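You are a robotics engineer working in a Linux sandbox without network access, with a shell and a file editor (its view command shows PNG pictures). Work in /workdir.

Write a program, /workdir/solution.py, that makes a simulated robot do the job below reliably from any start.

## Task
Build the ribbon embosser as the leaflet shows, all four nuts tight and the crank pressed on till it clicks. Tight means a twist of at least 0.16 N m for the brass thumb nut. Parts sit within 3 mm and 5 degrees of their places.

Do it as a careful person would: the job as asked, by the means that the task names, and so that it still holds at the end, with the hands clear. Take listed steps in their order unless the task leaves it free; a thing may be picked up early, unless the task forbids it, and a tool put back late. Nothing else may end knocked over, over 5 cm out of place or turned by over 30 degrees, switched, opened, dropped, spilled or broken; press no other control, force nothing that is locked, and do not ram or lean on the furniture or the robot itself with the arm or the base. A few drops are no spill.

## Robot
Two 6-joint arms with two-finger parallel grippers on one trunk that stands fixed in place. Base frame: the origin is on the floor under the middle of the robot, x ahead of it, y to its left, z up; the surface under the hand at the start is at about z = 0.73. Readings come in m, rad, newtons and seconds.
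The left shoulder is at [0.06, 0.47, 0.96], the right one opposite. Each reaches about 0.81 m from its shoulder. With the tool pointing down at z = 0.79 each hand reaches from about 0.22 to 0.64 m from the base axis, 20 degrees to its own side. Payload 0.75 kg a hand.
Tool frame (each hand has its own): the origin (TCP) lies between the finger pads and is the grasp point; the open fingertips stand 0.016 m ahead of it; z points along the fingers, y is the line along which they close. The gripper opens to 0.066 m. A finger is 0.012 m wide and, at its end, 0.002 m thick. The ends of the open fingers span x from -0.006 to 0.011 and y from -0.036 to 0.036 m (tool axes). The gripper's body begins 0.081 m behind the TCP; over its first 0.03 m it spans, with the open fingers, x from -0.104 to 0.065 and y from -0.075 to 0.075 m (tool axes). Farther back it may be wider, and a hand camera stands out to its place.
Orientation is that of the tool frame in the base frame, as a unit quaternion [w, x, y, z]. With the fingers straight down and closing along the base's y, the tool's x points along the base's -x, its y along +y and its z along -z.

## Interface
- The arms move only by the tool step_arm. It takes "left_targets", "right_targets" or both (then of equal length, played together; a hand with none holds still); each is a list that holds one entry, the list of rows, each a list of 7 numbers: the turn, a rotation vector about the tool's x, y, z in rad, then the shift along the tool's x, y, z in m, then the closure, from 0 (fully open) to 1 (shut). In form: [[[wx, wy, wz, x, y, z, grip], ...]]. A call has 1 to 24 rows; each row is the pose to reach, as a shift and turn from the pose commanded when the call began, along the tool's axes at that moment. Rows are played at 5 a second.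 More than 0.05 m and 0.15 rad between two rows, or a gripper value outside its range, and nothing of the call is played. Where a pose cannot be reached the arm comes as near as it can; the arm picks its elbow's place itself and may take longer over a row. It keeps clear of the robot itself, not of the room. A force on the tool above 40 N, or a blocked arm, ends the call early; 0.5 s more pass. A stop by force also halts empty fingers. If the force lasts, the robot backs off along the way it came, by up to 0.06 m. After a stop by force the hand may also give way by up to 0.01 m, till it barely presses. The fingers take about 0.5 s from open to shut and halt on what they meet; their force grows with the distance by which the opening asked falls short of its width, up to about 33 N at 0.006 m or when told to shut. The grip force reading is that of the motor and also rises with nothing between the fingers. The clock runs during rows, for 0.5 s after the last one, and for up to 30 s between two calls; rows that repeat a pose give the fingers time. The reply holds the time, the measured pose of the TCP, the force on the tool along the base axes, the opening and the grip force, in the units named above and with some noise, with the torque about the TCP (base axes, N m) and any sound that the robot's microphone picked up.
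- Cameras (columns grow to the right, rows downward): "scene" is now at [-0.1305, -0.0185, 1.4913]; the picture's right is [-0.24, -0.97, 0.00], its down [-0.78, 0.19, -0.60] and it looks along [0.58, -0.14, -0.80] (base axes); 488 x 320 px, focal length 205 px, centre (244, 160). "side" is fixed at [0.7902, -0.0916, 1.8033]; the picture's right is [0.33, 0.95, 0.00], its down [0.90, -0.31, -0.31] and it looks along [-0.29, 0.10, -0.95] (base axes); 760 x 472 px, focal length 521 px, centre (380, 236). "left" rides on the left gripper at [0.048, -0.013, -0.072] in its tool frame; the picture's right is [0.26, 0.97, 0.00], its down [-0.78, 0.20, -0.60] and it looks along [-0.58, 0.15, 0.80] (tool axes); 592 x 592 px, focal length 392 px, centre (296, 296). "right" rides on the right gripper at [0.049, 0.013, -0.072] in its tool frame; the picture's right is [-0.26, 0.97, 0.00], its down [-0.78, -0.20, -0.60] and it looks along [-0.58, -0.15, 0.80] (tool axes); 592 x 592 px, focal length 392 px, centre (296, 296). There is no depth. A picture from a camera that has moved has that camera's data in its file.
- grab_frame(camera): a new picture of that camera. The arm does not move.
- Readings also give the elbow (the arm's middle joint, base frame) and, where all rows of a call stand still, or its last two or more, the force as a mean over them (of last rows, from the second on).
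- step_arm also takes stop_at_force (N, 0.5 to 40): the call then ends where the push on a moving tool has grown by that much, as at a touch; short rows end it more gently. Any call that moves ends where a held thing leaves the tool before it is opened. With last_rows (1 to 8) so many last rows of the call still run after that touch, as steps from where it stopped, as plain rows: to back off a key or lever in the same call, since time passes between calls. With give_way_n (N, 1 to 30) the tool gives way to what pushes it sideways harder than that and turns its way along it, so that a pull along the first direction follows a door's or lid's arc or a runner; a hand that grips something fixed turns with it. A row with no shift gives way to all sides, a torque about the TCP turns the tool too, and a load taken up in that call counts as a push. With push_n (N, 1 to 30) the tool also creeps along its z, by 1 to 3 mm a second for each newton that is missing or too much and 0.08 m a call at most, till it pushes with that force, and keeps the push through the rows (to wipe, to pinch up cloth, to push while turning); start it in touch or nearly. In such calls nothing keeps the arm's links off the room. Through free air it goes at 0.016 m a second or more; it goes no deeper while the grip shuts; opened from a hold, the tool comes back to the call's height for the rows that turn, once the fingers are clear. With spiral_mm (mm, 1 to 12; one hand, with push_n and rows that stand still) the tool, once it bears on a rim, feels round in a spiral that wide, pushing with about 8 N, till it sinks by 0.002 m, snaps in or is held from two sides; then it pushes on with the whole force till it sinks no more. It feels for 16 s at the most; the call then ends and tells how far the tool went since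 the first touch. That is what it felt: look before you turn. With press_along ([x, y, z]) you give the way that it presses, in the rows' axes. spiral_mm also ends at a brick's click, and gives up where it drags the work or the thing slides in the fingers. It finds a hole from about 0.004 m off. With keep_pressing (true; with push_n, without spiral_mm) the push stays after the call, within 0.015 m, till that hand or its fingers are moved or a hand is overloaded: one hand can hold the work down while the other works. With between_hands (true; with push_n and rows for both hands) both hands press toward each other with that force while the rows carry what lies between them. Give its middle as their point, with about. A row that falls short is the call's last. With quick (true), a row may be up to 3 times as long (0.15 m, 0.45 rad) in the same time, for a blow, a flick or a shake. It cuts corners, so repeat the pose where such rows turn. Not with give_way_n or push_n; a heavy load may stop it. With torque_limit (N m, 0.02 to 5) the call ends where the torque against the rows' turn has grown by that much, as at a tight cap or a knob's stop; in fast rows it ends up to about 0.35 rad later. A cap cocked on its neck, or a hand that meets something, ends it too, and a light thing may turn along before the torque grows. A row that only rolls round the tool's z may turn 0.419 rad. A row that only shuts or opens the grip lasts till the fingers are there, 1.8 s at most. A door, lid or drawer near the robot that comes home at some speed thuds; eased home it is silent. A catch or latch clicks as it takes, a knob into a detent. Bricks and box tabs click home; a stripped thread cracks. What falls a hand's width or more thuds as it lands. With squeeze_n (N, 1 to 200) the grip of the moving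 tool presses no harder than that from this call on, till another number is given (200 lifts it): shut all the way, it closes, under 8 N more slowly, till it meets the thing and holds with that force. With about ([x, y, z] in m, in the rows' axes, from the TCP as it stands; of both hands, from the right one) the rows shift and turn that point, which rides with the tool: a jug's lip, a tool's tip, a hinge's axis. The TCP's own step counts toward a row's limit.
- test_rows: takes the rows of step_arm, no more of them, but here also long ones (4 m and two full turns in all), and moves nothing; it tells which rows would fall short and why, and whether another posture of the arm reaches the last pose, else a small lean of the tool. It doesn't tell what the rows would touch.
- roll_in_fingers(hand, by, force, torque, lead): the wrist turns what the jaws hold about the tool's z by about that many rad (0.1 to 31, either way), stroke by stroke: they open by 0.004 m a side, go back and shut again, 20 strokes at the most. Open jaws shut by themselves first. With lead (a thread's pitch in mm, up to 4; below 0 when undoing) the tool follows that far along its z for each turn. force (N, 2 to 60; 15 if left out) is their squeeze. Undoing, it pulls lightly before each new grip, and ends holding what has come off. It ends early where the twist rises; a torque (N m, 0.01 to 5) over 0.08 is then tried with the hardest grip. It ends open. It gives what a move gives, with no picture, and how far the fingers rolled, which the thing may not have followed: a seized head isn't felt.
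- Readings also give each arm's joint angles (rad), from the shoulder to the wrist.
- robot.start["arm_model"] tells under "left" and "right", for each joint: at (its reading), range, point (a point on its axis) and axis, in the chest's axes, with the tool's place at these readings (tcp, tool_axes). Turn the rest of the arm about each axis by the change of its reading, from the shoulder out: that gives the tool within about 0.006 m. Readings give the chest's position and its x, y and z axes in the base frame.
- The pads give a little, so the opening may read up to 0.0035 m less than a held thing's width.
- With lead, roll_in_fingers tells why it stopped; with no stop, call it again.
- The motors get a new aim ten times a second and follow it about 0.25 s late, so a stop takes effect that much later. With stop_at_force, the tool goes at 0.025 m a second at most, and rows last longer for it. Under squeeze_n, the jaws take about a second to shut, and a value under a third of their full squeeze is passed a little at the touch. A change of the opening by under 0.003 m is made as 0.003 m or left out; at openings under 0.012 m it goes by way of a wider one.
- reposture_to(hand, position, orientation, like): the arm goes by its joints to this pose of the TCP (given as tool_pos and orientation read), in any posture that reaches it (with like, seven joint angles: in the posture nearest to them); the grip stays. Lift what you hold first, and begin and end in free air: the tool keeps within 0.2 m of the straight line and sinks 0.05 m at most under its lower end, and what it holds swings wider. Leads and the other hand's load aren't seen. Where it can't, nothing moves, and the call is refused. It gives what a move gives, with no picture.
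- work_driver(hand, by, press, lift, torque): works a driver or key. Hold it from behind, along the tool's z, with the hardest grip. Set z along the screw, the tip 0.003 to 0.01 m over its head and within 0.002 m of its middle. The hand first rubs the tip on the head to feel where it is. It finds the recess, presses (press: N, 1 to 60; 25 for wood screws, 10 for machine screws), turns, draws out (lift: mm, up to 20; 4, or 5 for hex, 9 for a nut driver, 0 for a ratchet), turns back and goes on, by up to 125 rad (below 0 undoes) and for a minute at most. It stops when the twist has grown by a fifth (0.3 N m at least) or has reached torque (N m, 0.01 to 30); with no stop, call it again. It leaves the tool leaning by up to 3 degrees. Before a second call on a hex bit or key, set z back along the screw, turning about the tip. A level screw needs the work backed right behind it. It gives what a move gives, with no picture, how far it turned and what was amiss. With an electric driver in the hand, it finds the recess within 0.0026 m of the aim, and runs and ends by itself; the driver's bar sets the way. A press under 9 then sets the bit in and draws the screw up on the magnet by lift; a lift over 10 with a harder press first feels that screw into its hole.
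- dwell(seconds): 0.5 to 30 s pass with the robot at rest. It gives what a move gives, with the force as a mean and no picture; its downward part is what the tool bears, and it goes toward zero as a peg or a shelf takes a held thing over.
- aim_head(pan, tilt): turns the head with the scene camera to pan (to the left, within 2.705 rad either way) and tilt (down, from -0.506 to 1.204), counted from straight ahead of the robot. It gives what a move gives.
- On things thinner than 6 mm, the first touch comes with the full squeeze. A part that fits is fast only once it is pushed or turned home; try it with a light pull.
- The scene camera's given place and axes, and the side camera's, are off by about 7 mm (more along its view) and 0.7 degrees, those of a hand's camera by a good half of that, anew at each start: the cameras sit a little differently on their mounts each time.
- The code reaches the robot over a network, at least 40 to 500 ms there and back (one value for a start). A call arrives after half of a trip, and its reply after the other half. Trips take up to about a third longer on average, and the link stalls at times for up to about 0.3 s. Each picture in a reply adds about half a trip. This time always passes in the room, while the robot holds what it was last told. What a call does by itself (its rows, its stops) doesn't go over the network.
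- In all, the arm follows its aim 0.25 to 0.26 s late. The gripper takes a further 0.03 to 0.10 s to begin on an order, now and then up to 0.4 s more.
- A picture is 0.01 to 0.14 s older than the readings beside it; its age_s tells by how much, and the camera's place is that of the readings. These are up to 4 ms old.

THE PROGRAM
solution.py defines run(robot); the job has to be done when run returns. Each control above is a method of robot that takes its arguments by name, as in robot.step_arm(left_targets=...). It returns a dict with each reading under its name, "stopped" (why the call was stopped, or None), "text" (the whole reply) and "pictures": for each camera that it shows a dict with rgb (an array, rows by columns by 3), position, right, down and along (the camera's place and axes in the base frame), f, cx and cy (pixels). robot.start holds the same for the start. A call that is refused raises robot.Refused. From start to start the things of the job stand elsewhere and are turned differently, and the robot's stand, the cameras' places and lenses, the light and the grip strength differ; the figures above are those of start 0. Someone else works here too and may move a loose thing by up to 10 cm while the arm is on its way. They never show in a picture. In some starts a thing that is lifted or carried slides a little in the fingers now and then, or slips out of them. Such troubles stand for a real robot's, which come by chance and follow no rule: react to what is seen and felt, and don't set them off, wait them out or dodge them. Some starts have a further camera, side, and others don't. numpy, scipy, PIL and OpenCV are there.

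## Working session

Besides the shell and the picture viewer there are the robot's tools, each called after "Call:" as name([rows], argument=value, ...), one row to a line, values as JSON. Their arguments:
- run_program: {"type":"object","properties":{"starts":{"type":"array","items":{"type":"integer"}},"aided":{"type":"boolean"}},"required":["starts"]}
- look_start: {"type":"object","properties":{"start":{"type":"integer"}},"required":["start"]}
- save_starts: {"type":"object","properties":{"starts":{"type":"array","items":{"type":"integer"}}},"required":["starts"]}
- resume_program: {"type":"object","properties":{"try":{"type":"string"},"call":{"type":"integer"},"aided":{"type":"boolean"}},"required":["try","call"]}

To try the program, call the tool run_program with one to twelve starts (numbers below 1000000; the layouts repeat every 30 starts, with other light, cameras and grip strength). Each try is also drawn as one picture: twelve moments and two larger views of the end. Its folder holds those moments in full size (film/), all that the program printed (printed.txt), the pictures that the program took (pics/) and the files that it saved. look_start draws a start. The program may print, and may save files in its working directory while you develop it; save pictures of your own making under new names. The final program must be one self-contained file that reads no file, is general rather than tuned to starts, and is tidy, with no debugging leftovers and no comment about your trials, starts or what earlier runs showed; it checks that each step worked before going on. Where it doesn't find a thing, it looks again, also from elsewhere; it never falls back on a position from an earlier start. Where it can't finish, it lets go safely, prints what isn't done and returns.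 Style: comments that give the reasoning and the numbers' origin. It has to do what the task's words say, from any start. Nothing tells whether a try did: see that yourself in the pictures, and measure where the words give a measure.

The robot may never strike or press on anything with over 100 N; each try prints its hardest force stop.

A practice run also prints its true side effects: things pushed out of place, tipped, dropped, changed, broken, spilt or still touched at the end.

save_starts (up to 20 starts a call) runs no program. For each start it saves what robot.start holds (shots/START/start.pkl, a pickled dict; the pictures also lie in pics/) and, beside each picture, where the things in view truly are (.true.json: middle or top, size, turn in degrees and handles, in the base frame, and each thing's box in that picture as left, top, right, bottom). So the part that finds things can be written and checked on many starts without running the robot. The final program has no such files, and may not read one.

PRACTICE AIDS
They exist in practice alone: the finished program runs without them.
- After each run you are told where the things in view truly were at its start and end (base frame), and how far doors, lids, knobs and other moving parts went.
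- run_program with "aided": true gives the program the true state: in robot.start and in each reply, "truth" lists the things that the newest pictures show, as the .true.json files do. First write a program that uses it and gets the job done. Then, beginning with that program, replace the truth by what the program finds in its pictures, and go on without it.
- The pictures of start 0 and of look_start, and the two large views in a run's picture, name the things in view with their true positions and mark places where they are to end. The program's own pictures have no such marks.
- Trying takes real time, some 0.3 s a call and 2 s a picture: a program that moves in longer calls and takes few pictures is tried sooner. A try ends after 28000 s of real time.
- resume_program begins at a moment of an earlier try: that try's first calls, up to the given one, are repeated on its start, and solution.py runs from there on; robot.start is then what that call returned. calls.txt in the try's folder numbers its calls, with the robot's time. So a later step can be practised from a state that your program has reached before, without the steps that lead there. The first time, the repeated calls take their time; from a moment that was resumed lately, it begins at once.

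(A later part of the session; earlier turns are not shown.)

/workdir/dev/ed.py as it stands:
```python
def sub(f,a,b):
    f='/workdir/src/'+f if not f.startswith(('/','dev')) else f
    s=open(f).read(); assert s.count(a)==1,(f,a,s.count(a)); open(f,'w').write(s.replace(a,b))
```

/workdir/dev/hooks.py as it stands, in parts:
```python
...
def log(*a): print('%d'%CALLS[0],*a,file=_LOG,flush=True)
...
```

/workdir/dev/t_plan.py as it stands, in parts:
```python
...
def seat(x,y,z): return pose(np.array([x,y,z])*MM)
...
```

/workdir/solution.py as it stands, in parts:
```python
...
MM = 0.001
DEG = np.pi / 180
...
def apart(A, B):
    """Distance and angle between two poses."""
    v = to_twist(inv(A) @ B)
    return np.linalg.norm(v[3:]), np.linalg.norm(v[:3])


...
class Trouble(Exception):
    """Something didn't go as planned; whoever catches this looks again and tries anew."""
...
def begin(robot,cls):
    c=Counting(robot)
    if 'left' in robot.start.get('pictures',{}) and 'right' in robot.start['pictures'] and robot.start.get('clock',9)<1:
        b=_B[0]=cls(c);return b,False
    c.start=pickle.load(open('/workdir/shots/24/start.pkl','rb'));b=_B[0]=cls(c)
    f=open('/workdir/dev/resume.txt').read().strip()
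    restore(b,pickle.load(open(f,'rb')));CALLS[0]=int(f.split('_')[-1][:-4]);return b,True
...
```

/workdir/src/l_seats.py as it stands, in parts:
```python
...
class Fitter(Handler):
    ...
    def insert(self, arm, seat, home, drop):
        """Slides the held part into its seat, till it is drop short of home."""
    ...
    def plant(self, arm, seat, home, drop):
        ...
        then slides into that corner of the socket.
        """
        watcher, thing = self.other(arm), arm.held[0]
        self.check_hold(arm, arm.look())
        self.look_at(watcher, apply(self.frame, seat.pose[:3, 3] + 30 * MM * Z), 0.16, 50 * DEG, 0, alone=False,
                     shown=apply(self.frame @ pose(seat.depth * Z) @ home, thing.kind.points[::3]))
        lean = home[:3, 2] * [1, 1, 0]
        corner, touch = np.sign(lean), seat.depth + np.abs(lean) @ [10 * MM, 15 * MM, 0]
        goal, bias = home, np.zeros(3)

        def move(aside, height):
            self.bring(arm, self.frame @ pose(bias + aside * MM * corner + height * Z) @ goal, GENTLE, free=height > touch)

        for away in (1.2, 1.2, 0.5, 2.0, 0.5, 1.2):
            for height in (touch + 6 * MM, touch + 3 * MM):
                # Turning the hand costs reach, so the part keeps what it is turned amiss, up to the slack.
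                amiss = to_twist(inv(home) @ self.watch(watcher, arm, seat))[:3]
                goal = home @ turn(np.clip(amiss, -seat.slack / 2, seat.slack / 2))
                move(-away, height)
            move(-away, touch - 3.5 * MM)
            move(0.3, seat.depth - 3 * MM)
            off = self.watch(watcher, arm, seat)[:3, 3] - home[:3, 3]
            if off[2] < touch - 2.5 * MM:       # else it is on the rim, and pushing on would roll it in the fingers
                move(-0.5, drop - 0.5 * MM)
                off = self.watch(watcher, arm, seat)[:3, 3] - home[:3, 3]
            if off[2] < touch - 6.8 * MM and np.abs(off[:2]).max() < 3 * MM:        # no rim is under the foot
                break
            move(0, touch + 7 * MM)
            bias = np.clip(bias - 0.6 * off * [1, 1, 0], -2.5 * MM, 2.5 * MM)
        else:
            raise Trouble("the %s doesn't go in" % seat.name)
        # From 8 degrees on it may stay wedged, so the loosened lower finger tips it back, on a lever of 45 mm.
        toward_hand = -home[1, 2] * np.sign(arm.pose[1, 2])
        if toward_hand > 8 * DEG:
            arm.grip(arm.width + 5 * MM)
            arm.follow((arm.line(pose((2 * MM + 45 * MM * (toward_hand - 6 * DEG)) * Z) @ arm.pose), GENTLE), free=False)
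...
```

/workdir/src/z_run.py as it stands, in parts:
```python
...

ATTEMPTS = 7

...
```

Call:
run_program(starts=[424,436,445,449,452,306,313,317,320,322], aided=true)

```text
start 424: the program ran to its end; ended at 370 s after 146 calls; force stops 0; side effects: none; picture: runs/049_start424/film.png
truly, at the start (base frame, m): white lower bearing middle [0.338, 0.054, 0.746], turned 62.0 degrees; black middle bearing middle [0.345, 0.184, 0.756], turned -159.0 degrees; blue upper bearing middle [0.268, 0.039, 0.752], turned 9.0 degrees; red buffer spring middle [0.339, -0.22, 0.749], turned 144.0 degrees; bridge bar middle [0.312, -0.095, 0.744], turned -90.0 degrees; feed table middle [0.547, -0.205, 0.764], turned -90.0 degrees; white lower bearing middle [0.279, 0.283, 0.742], turned 116.0 degrees; black middle bearing middle [0.373, 0.242, 0.756], turned -20.0 degrees; blue upper bearing middle [0.332, 0.012, 0.752], turned 89.0 degrees; red buffer spring middle [0.347, -0.051, 0.749], turned -172.0 degrees; bridge bar middle [0.482, -0.184, 0.744], turned -29.0 degrees; feed table middle [0.585, -0.328, 0.764], turned 21.0 degrees; black plain roller middle [0.451, 0.162, 0.756], turned 0.0 degrees; brass pattern roller middle [0.536, 0.151, 0.756], turned 0.0 degrees; brass thumb nut middle [0.278, 0.094, 0.745], turned 72.0 degrees; brass thumb nut middle [0.279, -0.149, 0.745], turned 150.0 degrees
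truly, at the end (base frame, m): white lower bearing middle [0.338, 0.054, 0.746], turned 62.0 degrees; black middle bearing middle [0.345, 0.184, 0.756], turned -159.0 degrees; blue upper bearing middle [0.268, 0.039, 0.752], turned 9.0 degrees; red buffer spring middle [0.339, -0.22, 0.749], turned 144.0 degrees; bridge bar middle [0.312, -0.095, 0.744], turned -90.0 degrees; feed table middle [0.411, -0.05, 0.776], turned -90.0 degrees; white lower bearing middle [0.279, 0.283, 0.742], turned 116.0 degrees; black middle bearing middle [0.373, 0.242, 0.756], turned -20.0 degrees; blue upper bearing middle [0.332, 0.012, 0.752], turned 89.0 degrees; red buffer spring middle [0.298, -0.039, 0.749], turned -175.0 degrees; bridge bar middle [0.482, -0.184, 0.744], turned -29.0 degrees; feed table middle [0.503, -0.05, 0.776], turned 91.0 degrees; black plain roller middle [0.451, 0.162, 0.756], turned 0.0 degrees; brass pattern roller middle [0.536, 0.151, 0.756], turned 0.0 degrees; brass thumb nut middle [0.278, 0.094, 0.745], turned 72.0 degrees; brass thumb nut middle [0.279, -0.149, 0.745], turned 150.0 degrees
 282 s, far feed table: done
 351 s, near feed table: done

start 436: the program ran to its end; ended at 464 s after 183 calls; force stops 0; side effects: none; picture: runs/049_start436/film.png
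truly, at the start (base frame, m): white lower bearing middle [0.459, 0.225, 0.746], turned -5.0 degrees; black middle bearing middle [0.377, 0.208, 0.756], turned -81.0 degrees; blue upper bearing middle [0.337, 0.052, 0.752], turned 153.0 degrees; red buffer spring middle [0.48, 0.265, 0.749], turned 128.0 degrees; bridge bar middle [0.335, -0.189, 0.744], turned 85.0 degrees; feed table middle [0.597, -0.205, 0.764], turned -90.0 degrees; white lower bearing middle [0.298, 0.263, 0.746], turned 10.0 degrees; black middle bearing middle [0.329, 0.209, 0.756], turned 87.0 degrees; blue upper bearing middle [0.46, -0.201, 0.752], turned -24.0 degrees; red buffer spring middle [0.402, 0.157, 0.749], turned 108.0 degrees; bridge bar middle [0.404, -0.343, 0.744], turned -107.0 degrees; feed table middle [0.55, -0.353, 0.764], turned 156.0 degrees; black plain roller middle [0.501, 0.162, 0.756], turned 0.0 degrees; brass pattern roller middle [0.586, 0.151, 0.756], turned 0.0 degrees; brass thumb nut middle [0.32, 0.115, 0.745], turned -74.0 degrees; brass thumb nut middle [0.402, -0.029, 0.745], turned 16.0 degrees
truly, at the end (base frame, m): white lower bearing middle [0.459, 0.225, 0.746], turned -5.0 degrees; black middle bearing middle [0.377, 0.208, 0.756], turned -81.0 degrees; blue upper bearing middle [0.337, 0.052, 0.752], turned 153.0 degrees; red buffer spring middle [0.48, 0.265, 0.749], turned 128.0 degrees; bridge bar middle [0.335, -0.189, 0.744], turned 85.0 degrees; feed table middle [0.461, -0.05, 0.776], turned -90.0 degrees; white lower bearing middle [0.298, 0.263, 0.746], turned 10.0 degrees; black middle bearing middle [0.329, 0.209, 0.756], turned 87.0 degrees; blue upper bearing middle [0.46, -0.201, 0.752], turned -24.0 degrees; red buffer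 spring middle [0.402, 0.157, 0.749], turned 108.0 degrees; bridge bar middle [0.404, -0.343, 0.744], turned -107.0 degrees; feed table middle [0.553, -0.05, 0.776], turned -90.0 degrees; black plain roller middle [0.501, 0.162, 0.756], turned 0.0 degrees; brass pattern roller middle [0.586, 0.151, 0.756], turned 0.0 degrees; brass thumb nut middle [0.32, 0.115, 0.745], turned -74.0 degrees; brass thumb nut middle [0.402, -0.029, 0.745], turned 16.0 degrees
 250 s, far feed table: done
 311 s, near feed table: the feed table has turned in the fingers
 449 s, near feed table: done

start 445: the program ran to its end; ended at 420 s after 165 calls; force stops 0; side effects: none; picture: runs/049_start445/film.png
truly, at the start (base frame, m): white lower bearing middle [0.353, 0.123, 0.746], turned -61.0 degrees; black middle bearing middle [0.446, 0.038, 0.756], turned -140.0 degrees; blue upper bearing middle [0.345, 0.27, 0.748], turned -102.0 degrees; red buffer spring middle [0.494, -0.284, 0.749], turned 60.0 degrees; bridge bar middle [0.502, 0.164, 0.744], turned 172.0 degrees; feed table middle [0.647, -0.205, 0.764], turned -90.0 degrees; white lower bearing middle [0.407, 0.142, 0.746], turned -116.0 degrees; black middle bearing middle [0.432, 0.203, 0.756], turned 42.0 degrees; blue upper bearing middle [0.362, 0.004, 0.752], turned 3.0 degrees; red buffer spring middle [0.513, -0.161, 0.749], turned -2.0 degrees; bridge bar middle [0.387, -0.11, 0.744], turned 29.0 degrees; feed table middle [0.607, -0.409, 0.755], turned -122.0 degrees; black plain roller middle [0.551, 0.162, 0.756], turned 0.0 degrees; brass pattern roller middle [0.636, 0.151, 0.756], turned 0.0 degrees; brass thumb nut middle [0.469, -0.221, 0.745], turned 136.0 degrees;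 brass thumb nut middle [0.367, -0.182, 0.745], turned 68.0 degrees
truly, at the end (base frame, m): white lower bearing middle [0.353, 0.123, 0.746], turned -61.0 degrees; black middle bearing middle [0.446, 0.038, 0.756], turned -140.0 degrees; blue upper bearing middle [0.345, 0.27, 0.748], turned -102.0 degrees; red buffer spring middle [0.494, -0.284, 0.749], turned 60.0 degrees; bridge bar middle [0.502, 0.164, 0.744], turned 172.0 degrees; feed table middle [0.603, -0.05, 0.776], turned -90.0 degrees; white lower bearing middle [0.407, 0.142, 0.746], turned -116.0 degrees; black middle bearing middle [0.432, 0.203, 0.756], turned 42.0 degrees; blue upper bearing middle [0.362, 0.004, 0.752], turned 3.0 degrees; red buffer spring middle [0.513, -0.161, 0.749], turned -2.0 degrees; bridge bar middle [0.387, -0.11, 0.744], turned 29.0 degrees; feed table middle [0.511, -0.05, 0.776], turned -90.0 degrees; black plain roller middle [0.551, 0.162, 0.756], turned 0.0 degrees; brass pattern roller middle [0.636, 0.151, 0.756], turned 0.0 degrees; brass thumb nut middle [0.469, -0.221, 0.745], turned 136.0 degrees; brass thumb nut middle [0.367, -0.182, 0.745], turned 68.0 degrees
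 281 s, far feed table: done
 412 s, near feed table: done

start 449: the program ran to its end; ended at 331 s after 142 calls; force stops 0; side effects: none; picture: runs/049_start449/film.png
truly, at the start (base frame, m): white lower bearing middle [0.31, 0.162, 0.746], turned 35.0 degrees; black middle bearing middle [0.354, -0.194, 0.756], turned -16.0 degrees; blue upper bearing middle [0.302, 0.06, 0.752], turned 147.0 degrees; red buffer spring middle [0.435, 0.168, 0.749], turned -13.0 degrees; bridge bar middle [0.42, -0.381, 0.744], turned 9.0 degrees; feed table middle [0.597, -0.255, 0.764], turned -90.0 degrees; white lower bearing middle [0.342, 0.014, 0.746], turned -1.0 degrees; black middle bearing middle [0.451, 0.1, 0.756], turned -159.0 degrees; blue upper bearing middle [0.303, -0.035, 0.752], turned -114.0 degrees; red buffer spring middle [0.397, -0.261, 0.749], turned 5.0 degrees; bridge bar middle [0.355, -0.104, 0.744], turned -99.0 degrees; feed table middle [0.578, -0.493, 0.755], turned -114.0 degrees; black plain roller middle [0.501, 0.112, 0.756], turned 0.0 degrees; brass pattern roller middle [0.586, 0.101, 0.756], turned 0.0 degrees; brass thumb nut middle [0.363, 0.067, 0.745], turned 147.0 degrees; brass thumb nut middle [0.513, -0.244, 0.745], turned 172.0 degrees
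truly, at the end (base frame, m): white lower bearing middle [0.31, 0.162, 0.746], turned 35.0 degrees; black middle bearing middle [0.354, -0.194, 0.756], turned -16.0 degrees; blue upper bearing middle [0.302, 0.06, 0.752], turned 146.0 degrees; red buffer spring middle [0.435, 0.168, 0.749], turned -13.0 degrees; bridge bar middle [0.42, -0.381, 0.744], turned 9.0 degrees; feed table middle [0.553, -0.099, 0.776], turned -90.0 degrees; white lower bearing middle [0.342, 0.014, 0.746], turned -1.0 degrees; black middle bearing middle [0.451, 0.1, 0.756], turned -159.0 degrees; blue upper bearing middle [0.303, -0.035, 0.752], turned -114.0 degrees; red buffer spring middle [0.397, -0.261, 0.749], turned 5.0 degrees; bridge bar middle [0.355, -0.104, 0.744], turned -99.0 degrees; feed table middle [0.461, -0.1, 0.776], turned -90.0 degrees; black plain roller middle [0.501, 0.112, 0.756], turned 0.0 degrees; brass pattern roller middle [0.586, 0.101, 0.756], turned 0.0 degrees; brass thumb nut middle [0.363, 0.067, 0.745], turned 147.0 degrees; brass thumb nut middle [0.513, -0.244, 0.745], turned 172.0 degrees
 255 s, far feed table: done
 312 s, near feed table: done

start 452: the program ran to its end; ended at 629 s after 230 calls; force stops 0; side effects: none; picture: runs/049_start452/film.png
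truly, at the start (base frame, m): white lower bearing middle [0.364, 0.317, 0.746], turned -75.0 degrees; black middle bearing middle [0.302, 0.292, 0.756], turned 118.0 degrees; blue upper bearing middle [0.304, 0.218, 0.752], turned 18.0 degrees; red buffer spring middle [0.545, 0.308, 0.749], turned -65.0 degrees; bridge bar middle [0.328, -0.303, 0.744], turned 148.0 degrees; feed table middle [0.597, -0.155, 0.764], turned -90.0 degrees; white lower bearing middle [0.409, 0.036, 0.746], turned 140.0 degrees; black middle bearing middle [0.352, 0.266, 0.756], turned 54.0 degrees; blue upper bearing middle [0.651, 0.266, 0.752], turned -35.0 degrees; red buffer spring middle [0.413, 0.269, 0.749], turned 81.0 degrees; bridge bar middle [0.371, -0.157, 0.744], turned 21.0 degrees; feed table middle [0.69, -0.365, 0.755], turned -10.0 degrees; black plain roller middle [0.501, 0.212, 0.756], turned 0.0 degrees; brass pattern roller middle [0.586, 0.201, 0.756], turned 0.0 degrees; brass thumb nut middle [0.298, -0.213, 0.745], turned 2.0 degrees; brass thumb nut middle [0.411, -0.239, 0.745], turned -95.0 degrees
truly, at the end (base frame, m): white lower bearing middle [0.364, 0.317, 0.746], turned -75.0 degrees; black middle bearing middle [0.302, 0.292, 0.756], turned 118.0 degrees; blue upper bearing middle [0.304, 0.218, 0.752], turned 18.0 degrees; red buffer spring middle [0.545, 0.308, 0.749], turned -65.0 degrees; bridge bar middle [0.328, -0.303, 0.744], turned 148.0 degrees; feed table middle [0.461, 0.0, 0.776], turned 90.0 degrees; white lower bearing middle [0.409, 0.036, 0.746], turned 140.0 degrees; black middle bearing middle [0.352, 0.266, 0.756], turned 54.0 degrees; blue upper bearing middle [0.651, 0.266, 0.752], turned -35.0 degrees; red buffer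 spring middle [0.413, 0.269, 0.749], turned 81.0 degrees; bridge bar middle [0.371, -0.157, 0.744], turned 21.0 degrees; feed table middle [0.553, 0.0, 0.776], turned -90.0 degrees; black plain roller middle [0.501, 0.212, 0.756], turned 0.0 degrees; brass pattern roller middle [0.586, 0.201, 0.756], turned 0.0 degrees; brass thumb nut middle [0.298, -0.213, 0.745], turned 2.0 degrees; brass thumb nut middle [0.411, -0.239, 0.745], turned -95.0 degrees
 254 s, far feed table: the right arm: stopped in row 9 (right hand): the held thing left the tool; the commanded pose is now the measured one
 514 s, far feed table: done
 613 s, near feed table: done

start 306: the program ran to its end; ended at 427 s after 195 calls; force stops 0; side effects: none; picture: runs/049_start306/film.png
truly, at the start (base frame, m): white lower bearing middle [0.296, 0.239, 0.746], turned -139.0 degrees; black middle bearing middle [0.29, 0.316, 0.756], turned -166.0 degrees; blue upper bearing middle [0.348, 0.061, 0.752], turned -32.0 degrees; red buffer spring middle [0.399, 0.149, 0.749], turned -52.0 degrees; bridge bar middle [0.378, -0.231, 0.744], turned -170.0 degrees; feed table middle [0.547, -0.155, 0.764], turned -90.0 degrees; white lower bearing middle [0.378, 0.291, 0.746], turned -179.0 degrees; black middle bearing middle [0.315, -0.018, 0.756], turned 1.0 degrees; blue upper bearing middle [0.294, 0.03, 0.752], turned -68.0 degrees; red buffer spring middle [0.476, 0.344, 0.738], turned -6.0 degrees; bridge bar middle [0.332, -0.299, 0.744], turned 0.0 degrees; feed table middle [0.487, -0.369, 0.755], turned -49.0 degrees; black plain roller middle [0.451, 0.212, 0.756], turned 0.0 degrees; brass pattern roller middle [0.536, 0.201, 0.756], turned 0.0 degrees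; brass thumb nut middle [0.285, -0.334, 0.742], turned 171.0 degrees; brass thumb nut middle [0.256, 0.089, 0.745], turned 18.0 degrees
truly, at the end (base frame, m): white lower bearing middle [0.296, 0.239, 0.746], turned -139.0 degrees; black middle bearing middle [0.29, 0.316, 0.756], turned -166.0 degrees; blue upper bearing middle [0.348, 0.061, 0.752], turned -33.0 degrees; red buffer spring middle [0.399, 0.149, 0.749], turned -53.0 degrees; bridge bar middle [0.378, -0.231, 0.744], turned -170.0 degrees; feed table middle [0.503, 0.0, 0.776], turned -90.0 degrees; white lower bearing middle [0.378, 0.291, 0.746], turned -179.0 degrees; black middle bearing middle [0.315, -0.018, 0.756], turned 1.0 degrees; blue upper bearing middle [0.294, 0.03, 0.752], turned -68.0 degrees; red buffer spring middle [0.476, 0.344, 0.738], turned -6.0 degrees; bridge bar middle [0.332, -0.299, 0.744], turned 0.0 degrees; feed table middle [0.411, 0.0, 0.776], turned 90.0 degrees; black plain roller middle [0.451, 0.212, 0.756], turned 0.0 degrees; brass pattern roller middle [0.536, 0.201, 0.756], turned 0.0 degrees; brass thumb nut middle [0.285, -0.334, 0.742], turned 171.0 degrees; brass thumb nut middle [0.256, 0.089, 0.745], turned 18.0 degrees
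 238 s, far feed table: done
 269 s, near feed table: the right arm: stopped in row 24 (right hand): the held thing left the tool; the commanded pose is now the measured one
 410 s, near feed table: done

start 313: the program ran to its end; ended at 409 s after 140 calls; force stops 0; side effects: none; picture: runs/049_start313/film.png
truly, at the start (base frame, m): white lower bearing middle [0.419, -0.019, 0.746], turned -37.0 degrees; black middle bearing middle [0.448, 0.28, 0.753], turned 38.0 degrees; blue upper bearing middle [0.696, 0.228, 0.752], turned 171.0 degrees; red buffer spring middle [0.606, 0.288, 0.738], turned 165.0 degrees; bridge bar middle [0.469, 0.116, 0.744], turned -24.0 degrees; feed table middle [0.728, -0.323, 0.764], turned -170.0 degrees; white lower bearing middle [0.472, 0.203, 0.746], turned 144.0 degrees; black middle bearing middle [0.573, 0.291, 0.742], turned -175.0 degrees; blue upper bearing middle [0.405, 0.053, 0.752], turned 128.0 degrees; red buffer spring middle [0.427, 0.142, 0.749], turned 90.0 degrees; bridge bar middle [0.433, -0.105, 0.744], turned 93.0 degrees; feed table middle [0.588, -0.432, 0.748], turned 6.0 degrees; black plain roller middle [0.551, 0.162, 0.756], turned 0.0 degrees; brass pattern roller middle [0.636, 0.151, 0.756], turned 0.0 degrees; brass thumb nut middle [0.5, -0.189, 0.745], turned 65.0 degrees; brass thumb nut middle [0.458, -0.349, 0.745], turned -65.0 degrees
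truly, at the end (base frame, m): white lower bearing middle [0.419, -0.019, 0.746], turned -37.0 degrees; black middle bearing middle [0.448, 0.28, 0.753], turned 38.0 degrees; blue upper bearing middle [0.696, 0.228, 0.752], turned 171.0 degrees; red buffer spring middle [0.606, 0.288, 0.738], turned 165.0 degrees; bridge bar middle [0.469, 0.116, 0.744], turned -24.0 degrees; feed table middle [0.603, -0.05, 0.776], turned -91.0 degrees; white lower bearing middle [0.472, 0.203, 0.746], turned 143.0 degrees; black middle bearing middle [0.573, 0.291, 0.742], turned -175.0 degrees; blue upper bearing middle [0.405, 0.053, 0.752], turned 128.0 degrees; red buffer spring middle [0.427, 0.142, 0.749], turned 90.0 degrees; bridge bar middle [0.433, -0.105, 0.744], turned 93.0 degrees; feed table middle [0.511, -0.05, 0.776], turned 90.0 degrees; black plain roller middle [0.551, 0.162, 0.756], turned 0.0 degrees; brass pattern roller middle [0.636, 0.151, 0.756], turned 0.0 degrees; brass thumb nut middle [0.5, -0.189, 0.745], turned 65.0 degrees; brass thumb nut middle [0.458, -0.349, 0.745], turned -65.0 degrees
 329 s, far feed table: done
 389 s, near feed table: done

start 317: the program ran to its end; ended at 460 s after 153 calls; force stops 0; side effects: none; picture: runs/049_start317/film.png
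truly, at the start (base frame, m): white lower bearing middle [0.376, 0.243, 0.746], turned -64.0 degrees; black middle bearing middle [0.538, 0.348, 0.742], turned -62.0 degrees; blue upper bearing middle [0.493, -0.145, 0.752], turned -75.0 degrees; red buffer spring middle [0.461, 0.274, 0.749], turned 66.0 degrees; bridge bar middle [0.412, -0.045, 0.744], turned -90.0 degrees; feed table middle [0.707, -0.368, 0.755], turned 104.0 degrees; white lower bearing middle [0.361, 0.005, 0.746], turned 24.0 degrees; black middle bearing middle [0.365, 0.183, 0.756], turned -108.0 degrees; blue upper bearing middle [0.476, 0.2, 0.752], turned -154.0 degrees; red buffer spring middle [0.455, -0.133, 0.749], turned 90.0 degrees; bridge bar middle [0.443, 0.092, 0.744], turned -52.0 degrees; feed table middle [0.599, -0.39, 0.755], turned 95.0 degrees; black plain roller middle [0.551, 0.212, 0.756], turned 0.0 degrees; brass pattern roller middle [0.636, 0.201, 0.756], turned 0.0 degrees; brass thumb nut middle [0.536, -0.33, 0.739], turned 127.0 degrees; brass thumb nut middle [0.41, -0.284, 0.745], turned 16.0 degrees
truly, at the end (base frame, m): white lower bearing middle [0.376, 0.243, 0.746], turned -64.0 degrees; black middle bearing middle [0.538, 0.348, 0.742], turned -62.0 degrees; blue upper bearing middle [0.493, -0.145, 0.752], turned -75.0 degrees; red buffer spring middle [0.461, 0.274, 0.749], turned 66.0 degrees; bridge bar middle [0.412, -0.045, 0.744], turned -90.0 degrees; feed table middle [0.511, 0.0, 0.776], turned -90.0 degrees; white lower bearing middle [0.361, 0.005, 0.746], turned 24.0 degrees; black middle bearing middle [0.365, 0.183, 0.756], turned -108.0 degrees; blue upper bearing middle [0.476, 0.2, 0.752], turned -154.0 degrees; red buffer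 spring middle [0.455, -0.133, 0.749], turned 90.0 degrees; bridge bar middle [0.443, 0.092, 0.744], turned -52.0 degrees; feed table middle [0.603, 0.0, 0.776], turned 89.0 degrees; black plain roller middle [0.551, 0.212, 0.756], turned 0.0 degrees; brass pattern roller middle [0.636, 0.201, 0.756], turned 0.0 degrees; brass thumb nut middle [0.536, -0.33, 0.739], turned 127.0 degrees; brass thumb nut middle [0.41, -0.284, 0.745], turned 16.0 degrees
 342 s, far feed table: done
 439 s, near feed table: done

start 320: the program ran to its end; ended at 382 s after 149 calls; force stops 0; side effects: none; picture: runs/049_start320/film.png
truly, at the start (base frame, m): white lower bearing middle [0.345, -0.039, 0.746], turned -55.0 degrees; black middle bearing middle [0.407, -0.141, 0.756], turned -73.0 degrees; blue upper bearing middle [0.421, 0.06, 0.752], turned -100.0 degrees; red buffer spring middle [0.427, 0.288, 0.738], turned 180.0 degrees; bridge bar middle [0.369, 0.157, 0.744], turned -5.0 degrees; feed table middle [0.611, -0.269, 0.764], turned -95.0 degrees; white lower bearing middle [0.3, 0.137, 0.746], turned 166.0 degrees; black middle bearing middle [0.557, 0.289, 0.742], turned 86.0 degrees; blue upper bearing middle [0.313, -0.105, 0.752], turned 116.0 degrees; red buffer spring middle [0.335, -0.151, 0.749], turned 100.0 degrees; bridge bar middle [0.362, -0.348, 0.744], turned 10.0 degrees; feed table middle [0.561, -0.431, 0.755], turned -31.0 degrees; black plain roller middle [0.501, 0.162, 0.756], turned 0.0 degrees; brass pattern roller middle [0.586, 0.151, 0.756], turned 0.0 degrees; brass thumb nut middle [0.387, -0.236, 0.745], turned 174.0 degrees; brass thumb nut middle [0.495, -0.163, 0.745], turned 60.0 degrees
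truly, at the end (base frame, m): white lower bearing middle [0.345, -0.039, 0.746], turned -55.0 degrees; black middle bearing middle [0.407, -0.141, 0.756], turned -73.0 degrees; blue upper bearing middle [0.421, 0.06, 0.752], turned -100.0 degrees; red buffer spring middle [0.427, 0.288, 0.738], turned 180.0 degrees; bridge bar middle [0.369, 0.157, 0.744], turned -5.0 degrees; feed table middle [0.461, -0.05, 0.776], turned -90.0 degrees; white lower bearing middle [0.3, 0.137, 0.746], turned 166.0 degrees; black middle bearing middle [0.557, 0.289, 0.742], turned 86.0 degrees; blue upper bearing middle [0.313, -0.105, 0.752], turned 116.0 degrees; red buffer spring middle [0.335, -0.151, 0.749], turned 100.0 degrees; bridge bar middle [0.362, -0.348, 0.744], turned 10.0 degrees; feed table middle [0.553, -0.05, 0.776], turned 90.0 degrees; black plain roller middle [0.501, 0.162, 0.756], turned 0.0 degrees; brass pattern roller middle [0.586, 0.151, 0.756], turned 0.0 degrees; brass thumb nut middle [0.387, -0.236, 0.745], turned 174.0 degrees; brass thumb nut middle [0.495, -0.163, 0.745], turned 59.0 degrees
 313 s, far feed table: done
 365 s, near feed table: done

start 322: the program ran to its end; ended at 395 s after 149 calls; force stops 0; side effects: none; picture: runs/049_start322/film.png
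truly, at the start (base frame, m): white lower bearing middle [0.391, 0.38, 0.743], turned -123.0 degrees; black middle bearing middle [0.456, 0.083, 0.756], turned -33.0 degrees; blue upper bearing middle [0.495, 0.356, 0.752], turned -94.0 degrees; red buffer spring middle [0.509, 0.29, 0.749], turned -79.0 degrees; bridge bar middle [0.369, 0.084, 0.744], turned -11.0 degrees; feed table middle [0.647, -0.105, 0.764], turned -90.0 degrees; white lower bearing middle [0.702, 0.329, 0.746], turned 83.0 degrees; black middle bearing middle [0.359, 0.303, 0.756], turned 180.0 degrees; blue upper bearing middle [0.35, 0.23, 0.752], turned -16.0 degrees; red buffer spring middle [0.406, 0.314, 0.749], turned -91.0 degrees; bridge bar middle [0.397, 0.156, 0.744], turned 83.0 degrees; feed table middle [0.716, -0.254, 0.764], turned -72.0 degrees; black plain roller middle [0.551, 0.262, 0.756], turned 0.0 degrees; brass pattern roller middle [0.636, 0.251, 0.756], turned 0.0 degrees; brass thumb nut middle [0.461, -0.122, 0.745], turned -126.0 degrees; brass thumb nut middle [0.371, -0.259, 0.745], turned -61.0 degrees
truly, at the end (base frame, m): white lower bearing middle [0.391, 0.38, 0.743], turned -123.0 degrees; black middle bearing middle [0.456, 0.083, 0.756], turned -33.0 degrees; blue upper bearing middle [0.495, 0.356, 0.752], turned -95.0 degrees; red buffer spring middle [0.509, 0.29, 0.749], turned -79.0 degrees; bridge bar middle [0.369, 0.084, 0.744], turned -11.0 degrees; feed table middle [0.603, 0.05, 0.776], turned -90.0 degrees; white lower bearing middle [0.702, 0.329, 0.746], turned 83.0 degrees; black middle bearing middle [0.359, 0.303, 0.756], turned 180.0 degrees; blue upper bearing middle [0.35, 0.23, 0.752], turned -16.0 degrees; red buffer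 spring middle [0.406, 0.314, 0.749], turned -91.0 degrees; bridge bar middle [0.397, 0.156, 0.744], turned 83.0 degrees; feed table middle [0.511, 0.05, 0.776], turned -90.0 degrees; black plain roller middle [0.551, 0.262, 0.756], turned 0.0 degrees; brass pattern roller middle [0.636, 0.251, 0.756], turned 0.0 degrees; brass thumb nut middle [0.371, -0.259, 0.745], turned -61.0 degrees; brass thumb nut middle [0.551, -0.247, 0.745], turned 32.0 degrees
 321 s, far feed table: done
 380 s, near feed table: done
```

```bash
cd /workdir; for s in 436 452 306; do echo == $s; grep -E "GRASP|INHAND|TROUBLE|WATCH|FETCHED|DONE|grip width" runs/049_start$s/log.txt | sed 's/feed table//; s/  */ /g; s/\[ /[/g' | cut -c1-130 | head -48; done
```

```text
== 436
68 GRASP 356 w 11.4 tip [0. -29.63 39.49] ahead [-0.12 0.76 -0.64] rest 0 0
77 grip width 11.0 force 31.3 miss [-0.51 -0.07 -0.73] lean 51
79 INHAND [9.43 0.88 0.34 -0.96 1.53 1.39] w 11.5 f 31.7
82 FETCHED goal 0 drop 4.500000000000001 q [0.39 1.12 0.84 1.07 1.16 -0.02]
83 INHAND [6.31 0.97 0.4 -0.86 1.05 1.29] w 11.5 f 31.9
86 INHAND [6.15 0.79 0.07 -0.6 -0.93 0.88] w 11.5 f 31.9
86 WATCH [3.93 1.34 27.62] lean [7.63 2.41] yaw -0.4
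88 INHAND [6.39 0.69 0.63 -1.52 -0.48 1.23] w 11.5 f 32.1
88 WATCH [-1.63 -1.08 15.94] lean [8.52 5.33] yaw -0.4
92 INHAND [6.7 0.75 0.79 -1.78 -0.34 1.1 ] w 11.5 f 31.5
92 WATCH [-0.5 -0.73 7.99] lean [8.45 5.56] yaw -0.3
94 INHAND [6.62 0.44 1.15 -2.02 -0.49 0.78] w 11.3 f 32.3
94 WATCH [-0.47 -1.12 4.33] lean [8.71 5.47] yaw -0.7
97 DONE far t 250
97 GRASP 353 w 11.4 tip [0. -29.63 39.49] ahead [0.12 0.76 -0.64] rest 0 1
106 grip width 11.0 force 32.0 miss [-1.17 -0.03 0.49] lean 51
108 INHAND [0.43 -0.27 0.04 -1.23 -0.13 0.62] w 11.0 f 31.2
109 FETCHED goal 1 drop 4.500000000000001 q [0.55 0.67 1.87 1.9 0.61 2.01]
110 INHAND [0.66 -0.37 0.14 -0.75 -0.14 0.77] w 10.8 f 31.9
113 INHAND [0.48 -1.21 -0.13 -1.54 1. 1.47] w 10.8 f 31.9
113 WATCH [-4.28 3.33 25.49] lean [-5.93 -6.22] yaw -1.0
115 INHAND [0.88 -0.54 -0.51 0.28 -1.1 1.79] w 10.8 f 32.0
115 WATCH [3.26 2.02 21.82] lean [-6.66 -6.43] yaw -1.0
119 INHAND [14.56 -0.64 1.24 0. 0.96 3. ] w 9.7 f 31.9
119 WATCH [-0.97 8.88 18.1 ] lean [-6.41 -20.2 ] yaw -2.6
121 INHAND [15.05 -0.38 1.57 -0.51 1.66 3.03] w 9.7 f 32.0
121 WATCH [-0.4 -1.16 18.22] lean [-6.67 -6.94] yaw -0.5
123 INHAND [15.1 -0.35 1.54 -0.35 1.75 3.15] w 9.7 f 32.0
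123 WATCH [1.47 -0.68 19.85] lean [-6.78 -6.84] yaw -0.5
127 INHAND [5.98 -0.27 -2.3 -5.07 -3.21 7.3 ] w 3.9 f 31.9
127 WATCH [-1.12 -4.07 1.18] lean [-8.88 2.81] yaw -1.1
129 TROUBLE the has turned in the fingers
131 grip width 3.9 force 32.2 miss [-0.43 -0.12 0.12] lean 53
147 GRASP 325 w 11.4 tip [-11. -29.17 39.1 ] ahead [0. 0.77 -0.64] rest 0 1
154 grip width 11.0 force 31.9 miss [-0. -0.08 -1.03] lean 50
156 INHAND [-0.21 -0.41 -0.09 0.37 -0.28 -0.86] w 11.0 f 32.2
157 FETCHED goal 1 drop 4.500000000000001 q [0.53 0.69 1.82 1.7 0.69 2.16]
158 INHAND [-0.39 -0.52 -0.14 0.58 -0.31 -1.19] w 11.0 f 31.6
161 INHAND [-0.68 -0.8 -0.32 0.84 0.15 -0.8 ] w 11.0 f 31.6
161 WATCH [-5.11 -0.91 21.71] lean [-5.84 -4.91] yaw -0.3
163 INHAND [-0.65 -0.55 -0.75 1.87 -1.18 -0.16] w 11.0 f 31.9
163 WATCH [0.97 1.98 19.93] lean [-5.9 -4.77] yaw -0.3
167 INHAND [2.63 -0.39 -0.65 1.91 -0.75 0.26] w 10.8 f 31.5
167 WATCH [0.89 3.04 12.1 ] lean [-6.32 -8.33] yaw -0.9
169 INHAND [3.65 -0.39 -0.62 1.77 -0.47 0.57] w 10.8 f 32.1
169 WATCH [-1.19 -0.37 19.45] lean [-5.93 -6.09] yaw -0.8
171 INHAND [3.79 -0.35 -0.57 1.78 -0.45 0.89] w 10.8 f 32.2
171 WATCH [-0.13 0.37 20.84] lean [-6.12 -6.23] yaw -0.9
== 452
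77 GRASP 212 w 11.7 tip [0. -28.04 39.08] ahead [0. 0.83 -0.56] rest 0 1
85 grip width 11.3 force 26.2 miss [1.69 0.61 -0.03] lean 56
87 INHAND [-0.03 0.32 -0.24 1.06 -0.09 0.61] w 11.3 f 25.8
88 TROUBLE the right arm: stopped in row 9 (right hand): the held thing left the tool; the commanded pose is now the measured one
89 grip width 0.0 force 20.5 miss [0.31 -1.49 0.08] lean 65
125 GRASP 489 w 48.0 tip [0. -1.04 36.14] ahead [0. -0.26 -0.97] rest 0 0
135 grip width 47.0 force 25.9 miss [-1.17 -0.8 -2.11] lean 16
137 INHAND [-0.05 0.23 0.01 0.95 -0.08 -1.66] w 47.0 f 25.8
140 INHAND [-0.02 0.14 0.05 0.89 -0.11 -1.41] w 47.0 f 26.2
144 GRASP 212 w 11.7 tip [0. -28.04 39.08] ahead [0. 0.83 -0.56] rest 0 0
152 grip width 11.5 force 25.8 miss [1.36 -0.19 0.43] lean 56
154 INHAND [0.49 -0.13 -0.13 0.9 -0.07 0.75] w 11.5 f 25.8
155 FETCHED goal 1 drop 4.500000000000001 q [0.43 1.13 0.97 1.4 0.99 -0.27]
156 INHAND [0.39 -0.21 -0.29 1.16 -0.08 0.43] w 11.5 f 25.8
159 INHAND [0.38 -0.39 -0.38 -0.35 0.24 0.15] w 11.5 f 25.8
159 WATCH [3.33 0.17 23.69] lean [6.02 -8.29] yaw 2.1
161 INHAND [0.48 -0.12 -0.6 0.39 -0.11 -0.11] w 11.5 f 25.9
161 WATCH [-1.59 -1.27 15.37] lean [6.27 -7.83] yaw 1.8
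165 INHAND [0.25 -0.19 -0.36 -0.14 -0.04 -0.45] w 11.5 f 25.8
165 WATCH [0.25 0.07 10.41] lean [5.96 -8.3 ] yaw 2.0
167 INHAND [-0.07 -0.34 -0.59 -0.21 0.01 -0.16] w 11.3 f 25.7
167 WATCH [0.35 0.15 6.59] lean [5.8 -8.49] yaw 1.9
171 DONE far t 514
171 GRASP 506 w 20.0 tip [0. 0. 15.] ahead [0. 0.87 0.5 ] rest 1 1
179 grip width 19.1 force 26.0 miss [0.49 -0.13 -0.35] lean 59
181 INHAND [-0.05 -0.24 0.26 0.21 -0.22 0.65] w 19.1 f 26.1
184 INHAND [0.14 -0.46 0.32 0.49 -0.14 0.27] w 19.1 f 26.2
188 GRASP 356 w 11.4 tip [0. -29.63 39.49] ahead [-0.12 0.76 -0.64] rest 1 0
198 grip width 12.1 force 25.6 miss [-1.13 -2.02 -2.78] lean 12
200 INHAND [2.07 -0.24 0.84 -1.88 0.62 -2.23] w 11.3 f 26.4
202 FETCHED goal 0 drop 4.500000000000001 q [-0.65 0.78 1.67 -1.84 0.66 -2.05]
203 INHAND [2.3 -0.22 0.92 -1.9 0.54 -2.36] w 11.3 f 25.9
206 INHAND [2.27 0.14 1.23 -0.55 0.92 -2.06] w 11.3 f 25.9
206 WATCH [-2.24 -2.65 24.55] lean [-6.39 5.64] yaw -2.0
208 INHAND [2.43 0.2 1.45 -1.49 1.51 -1.56] w 11.3 f 26.3
208 WATCH [-1.48 -2.71 18.71] lean [-6.42 5.3 ] yaw -1.8
212 INHAND [2.32 0.31 1.52 -1.7 1.67 -1.45] w 11.3 f 25.9
212 WATCH [0.69 0.41 9.41] lean [-6.54 5.58] yaw -1.9
214 INHAND [2.19 0.09 1.45 -1.7 1.76 -1.85] w 11.3 f 25.5
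214 WATCH [0.94 -0.12 7.78] lean [-6.49 5.86] yaw -1.4
216 INHAND [2.02 0.39 1.51 -1.69 1.97 -1.68] w 11.3 f 26.1
216 WATCH [-1.96 2.08 17.56] lean [-6.31 5.57] yaw -1.6
218 INHAND [2.04 0.45 1.55 -1.65 2.01 -1.72] w 11.3 f 26.3
218 WATCH [2.3 -2.24 23.11] lean [-6.76 5.74] yaw -1.6
222 INHAND [1.84 0.42 1.57 -1.77 1.75 -1.28] w 11.3 f 25.9
222 WATCH [0.89 0.14 8.8 ] lean [-6.87 6.29] yaw -1.9
224 INHAND [1.55 0.17 1.43 -1.73 1.7 -1.49] w 11.3 f 26.3
224 WATCH [0.86 -0.22 7.28] lean [-6.82 6.36] yaw -1.1
== 306
77 GRASP 384 w 11.4 tip [11. -29.17 39.1 ] ahead [0. 0.77 -0.64] rest 0 1
86 grip width 10.9 force 26.5 miss [-0.17 2.19 -0.42] lean 49
88 INHAND [-3.97 0.43 0.11 -0.29 -0.87 -0.56] w 10.9 f 26.0
89 FETCHED goal 1 drop 4.500000000000001 q [0.54 1. 1.12 1.08 0.9 -0.15]
90 INHAND [-4.05 0.42 0.07 -0.5 -0.89 -0.31] w 10.9 f 25.8
94 INHAND [-3.97 0.12 -0.34 -0.74 -0.73 -1.56] w 10.9 f 25.8
94 WATCH [3.86 1.76 24.33] lean [5.4 -7.92] yaw 0.2
96 INHAND [-3.77 -0.07 -0.44 -0.12 -0.91 -1.39] w 10.9 f 26.1
96 WATCH [-1.44 -0.62 16.8 ] lean [5.53 -7.51] yaw 0.4
100 INHAND [-3.61 -0.07 -0.34 -0.28 -0.63 -1.26] w 10.9 f 26.1
100 WATCH [0.77 0.24 11.61] lean [5.18 -7.52] yaw 0.4
102 INHAND [-3.7 -0.11 -0.32 -0.06 -0.72 -1.38] w 10.9 f 26.3
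102 WATCH [0.21 -0.2 7.15] lean [5.49 -7.61] yaw 0.5
105 DONE far t 238
105 GRASP 490 w 48.0 tip [0. 0. 36.] ahead [0. 0. -1.] rest 0 1
114 grip width 47.2 force 25.7 miss [-1.45 0.43 0.19] lean 1
116 INHAND [-0.02 -0.22 0.23 -1.16 0.09 0.35] w 47.2 f 26.5
117 TROUBLE the right arm: stopped in row 24 (right hand): the held thing left the tool; the commanded pose is now the measured on
118 grip width 0.0 force 20.5 miss [0.3 -0.05 0.17] lean 0
129 GRASP 353 w 11.4 tip [0. -29.63 39.49] ahead [0.12 0.76 -0.64] rest 1 1
136 grip width 10.9 force 26.2 miss [-0.86 -0.85 -0.56] lean 11
138 INHAND [0.11 0.25 0.02 -1.05 -0.09 -0.96] w 10.9 f 25.1
139 FETCHED goal 1 drop 4.500000000000001 q [0.76 0.66 1.87 1.95 0.52 2.02]
140 INHAND [0.32 0.26 -0.04 -0.8 0.03 -1.3 ] w 10.9 f 26.0
143 INHAND [0.7 0.72 -0.56 -1.7 1.37 -1.15] w 10.9 f 26.0
143 WATCH [1.89 -0.39 22.81] lean [-7.38 -4.45] yaw -0.6
145 INHAND [0.76 0.82 -0.56 -1.51 1.38 -1.24] w 10.9 f 26.2
145 WATCH [2.5 1. 20.48] lean [-7.4 -4.57] yaw -0.5
149 INHAND [0.86 0.9 -0.47 -1.38 1.35 -1.55] w 10.9 f 26.1
149 WATCH [1.34 1.3 10.85] lean [-7.42 -5.03] yaw -0.6
151 INHAND [3.04 -0.98 -0.56 -1.21 1.74 -1.69] w 10.9 f 26.0
151 WATCH [1.7 0.18 8.28] lean [-5.92 -7.23] yaw 0.9
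153 INHAND [3.62 -1.53 -0.35 -1. 2.07 -1.67] w 10.9 f 26.1
153 WATCH [-1.56 1.46 17.71] lean [-6.13 -5.21] yaw 0.2
155 INHAND [3.75 -1.59 -0.31 -0.89 1.81 -1.67] w 10.9 f 26.2
155 WATCH [-0.17 1.11 17.33] lean [-5.76 -4.78] yaw -0.1
159 INHAND [4.09 -1.5 -0.37 -0.97 2.03 -1.73] w 10.9 f 26.1
159 WATCH [0.17 -0.48 10.8 ] lean [-6.32 -5.33] yaw -0.1
161 INHAND [4.7 -1.18 -0.49 -1.1 2.2 -1.52] w 10.9 f 26.4
161 WATCH [0.6 -0.06 7.14] lean [-6.32 -5.72] yaw -0.3
163 INHAND [5.01 -1.09 -0.53 -0.98 2.25 -1.81] w 10.9 f 25.5
163 WATCH [-1.88 0.13 19.12] lean [-5.88 -5.26] yaw 0.1
165 INHAND [5.14 -0.96 -0.64 -0.87 2.22 -1.34] w 10.9 f 26.1
165 WATCH [-1.46 -0.42 18.38] lean [-6.07 -4.76] yaw 0.2
169 INHAND [5.07 -0.91 -0.64 -1.03 2.34 -1.49] w 10.9 f 26.2
169 WATCH [0.4 0.83 11.54] lean [-6.35 -5.11] yaw 0.0
171 INHAND [5.09 -0.79 -0.58 -1.07 2.29 -1.37] w 10.9 f 25.9
171 WATCH [-2.25 -1.13 19.5 ] lean [-5.67 -4.69] yaw 0.1
```

```bash
cd /workdir; cat > /tmp/q4.py <<'E'
import glob,re,sys
import numpy as np
for f in sorted(glob.glob('/workdir/runs/%s*/log.txt'%sys.argv[1])):
    L=[l.replace('[',' ').replace(']',' ').split() for l in open(f) if any(k in l for k in('WATCH',' bring ','FETCHED','INHAND','HOME?','POISE','TROUBLE'))]
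    s=''
    for i,w in enumerate(L):
        if w[1]=='FETCHED': print(s);s='%s g%s q4 %s|'%(f[23:26],w[3],w[11]);near=None
        if w[1]=='WATCH':
            z=float(w[4])
            s+=' %s%.1f,%.1f,%.0f%s'%('(' if z<14.5 else '',float(w[2]),float(w[3]),z,')' if z<14.5 else '')
        if w[1]=='POISE': s+=' ROCK'
        if w[1]=='TROUBLE': s+=' X'
    print(s)
E
python3 /tmp/q4.py 049 | grep .; sed -n '/^113/,/^127/p' runs/049_start436/log.txt | grep -v "find " | cut -c1-120
```

```text
306 g1 q4 0.9| 3.9,1.8,24 -1.4,-0.6,17 (0.8,0.2,12) (0.2,-0.2,7) X
306 g1 q4 0.52| 1.9,-0.4,23 2.5,1.0,20 (1.3,1.3,11) (1.7,0.2,8) -1.6,1.5,18 -0.2,1.1,17 (0.2,-0.5,11) (0.6,-0.1,7) -1.9,0.1,19 -1.5,-0.4,18 (0.4,0.8,12) -2.2,-1.1,20 0.4,2.8,21 (0.3,-0.3,9) (0.5,-0.1,7) 0.3,0.1,22 -1.1,-1.7,20 (0.3,0.6,11) (0.7,0.0,6)
313 g3 q4 0.96| 5.2,3.4,29 -2.9,-0.6,17 (0.1,0.9,8) (0.7,0.6,7)
313 g1 q4 0.64| -2.5,1.3,27 0.5,0.1,19 (-0.1,0.3,9) (0.7,0.5,5)
317 g5 q4 0.72| 6.3,4.0,25 -1.9,-0.0,17 (1.0,0.7,10) (0.8,0.9,8)
317 g1 q4 0.56| -4.9,-0.7,20 4.4,2.2,23 (0.3,-0.3,9) (1.3,0.3,5)
320 g1 q4 1.14| 1.6,1.9,27 0.6,0.9,20 (0.6,0.4,9) (1.4,0.1,8) -1.6,0.3,18 -3.1,1.9,20 (0.2,-0.4,10) (0.2,-0.6,5)
320 g1 q4 0.65| -2.8,-1.6,21 1.5,0.6,20 (0.7,0.5,8) (1.1,0.4,4)
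322 g0 q4 0.86| 4.3,-1.1,27 -1.6,-0.3,15 (-0.2,-0.7,10) (0.4,0.8,4)
322 g0 q4 0.44| -3.2,1.2,25 1.9,-0.2,21 (0.4,-0.6,9) (0.8,-0.8,5)
424 g0 q4 1.31| 2.1,-1.6,24 -1.9,-2.6,15 (1.0,0.0,12) -3.7,-1.6,18 -0.7,0.8,23 (2.0,-0.9,10) (1.0,-1.5,4)
424 g1 q4 0.68| -4.4,1.3,26 1.3,0.5,21 3.7,3.5,15 0.8,0.9,20 -2.0,-1.4,19 (-0.2,-0.6,12) (0.5,0.3,6)
436 g0 q4 1.16| 3.9,1.3,28 -1.6,-1.1,16 (-0.5,-0.7,8) (-0.5,-1.1,4)
436 g1 q4 0.61| -4.3,3.3,25 3.3,2.0,22 -1.0,8.9,18 -0.4,-1.2,18 1.5,-0.7,20 (-1.1,-4.1,1) X
436 g1 q4 0.69| -5.1,-0.9,22 1.0,2.0,20 (0.9,3.0,12) -1.2,-0.4,19 -0.1,0.4,21 (0.5,-0.7,10) (0.3,-0.2,6)
445 g1 q4 0.9| 5.0,5.1,28 -2.0,0.3,15 (1.1,-0.7,10) (0.9,-0.6,7)
445 g1 q4 0.68| -3.5,-0.9,23 1.6,1.5,20 (-0.1,0.6,9) (0.8,0.6,4) ROCK
449 g1 q4 1.13| 5.2,4.2,24 -2.7,1.1,15 (1.8,0.1,12) 0.5,-1.2,20 -2.5,-0.2,20 (-0.5,0.4,10) (0.2,-0.5,5)
449 g1 q4 0.74| -7.8,2.3,23 2.3,2.6,22 (-0.3,0.2,9) (0.5,1.0,5)
 X
452 g1 q4 0.99| 3.3,0.2,24 -1.6,-1.3,15 (0.2,0.1,10) (0.3,0.1,7)
452 g0 q4 0.66| -2.2,-2.6,25 -1.5,-2.7,19 (0.7,0.4,9) (0.9,-0.1,8) -2.0,2.1,18 2.3,-2.2,23 (0.9,0.1,9) (0.9,-0.2,7)
113  INHAND feed table [ 0.48 -1.21 -0.13 -1.54  1.    1.47] w 10.8 f 31.9
113  WATCH [-4.28  3.33 25.49] lean [-5.93 -6.22] yaw -1.0
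115  INHAND feed table [ 0.88 -0.54 -0.51  0.28 -1.1   1.79] w 10.8 f 32.0
115  WATCH [ 3.26  2.02 21.82] lean [-6.66 -6.43] yaw -1.0
117    bring [-45.76  -0.37  21.11] miss [0.88 1.56 2.1 ] [-3.1 -1.7  4.6]
118    bring [-45.65  -0.25  20.75] miss [-0.76 -0.03  0.35] [2.6 1.1 3.6]
119  INHAND feed table [14.56 -0.64  1.24  0.    0.96  3.  ] w 9.7 f 31.9
119  WATCH [-0.97  8.88 18.1 ] lean [ -6.41 -20.2 ] yaw -2.6
121  INHAND feed table [15.05 -0.38  1.57 -0.51  1.66  3.03] w 9.7 f 32.0
121  WATCH [-0.4  -1.16 18.22] lean [-6.67 -6.94] yaw -0.5
123  INHAND feed table [15.1  -0.35  1.54 -0.35  1.75  3.15] w 9.7 f 32.0
123  WATCH [ 1.47 -0.68 19.85] lean [-6.78 -6.84] yaw -0.5
125    bring [-42.86  -1.87  23.43] miss [-1.44  0.59 -0.23] [-0.1 -0.8  2.8]
126    bring [-44.41  -3.14  21.4 ] miss [-1.4   0.37 -0.3 ] [1.5 0.1 3.4]
```

```bash
cd /workdir; diff <(sed -n '/^def plan/,/^def destination/p' runs/044_start404/solution.py) <(sed -n '/^def plan/,/^def destination/p' src/i_plan.py); cat > /tmp/p5.py <<'E'
import sys;sys.path.insert(0,'/workdir/dev')
from ed import sub
sub('l_seats.py',"""            if off[2] < touch - 6.8 * MM and np.abs(off[:2]).max() < 3 * MM:        # no rim is under the foot
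                break
""","""            if off[2] < max(touch - 6.8 * MM, seat.depth - 2.5 * MM) and np.abs(off[:2]).max() < 3 * MM:        # no rim is under the foot
                break
            if apart(in_hand, arm.held[1])[1] > 10 * DEG:       # the pinch on the rail won't last
                raise Trouble("the %s has rolled in the fingers" % thing.kind.name)
""")
sub('l_seats.py',"""        goal, bias = home, np.zeros(3)
""","""        goal, bias, in_hand = home, np.zeros(3), arm.held[1]
""")
sub('z_run.py',"ATTEMPTS = 7","ATTEMPTS = 9")
E
python3 /tmp/p5.py
```

```text
13c13
<     costs[first_goal:, :, ~kind.firm] = np.inf
---
>     costs[np.ix_([station.is_seat for station in stations], range(len(arms)), ~kind.firm)] = np.inf
30c30
<         unchecked = [key for key in chain if key not in checked]
---
>         unchecked = set(chain) - set(checked)
```

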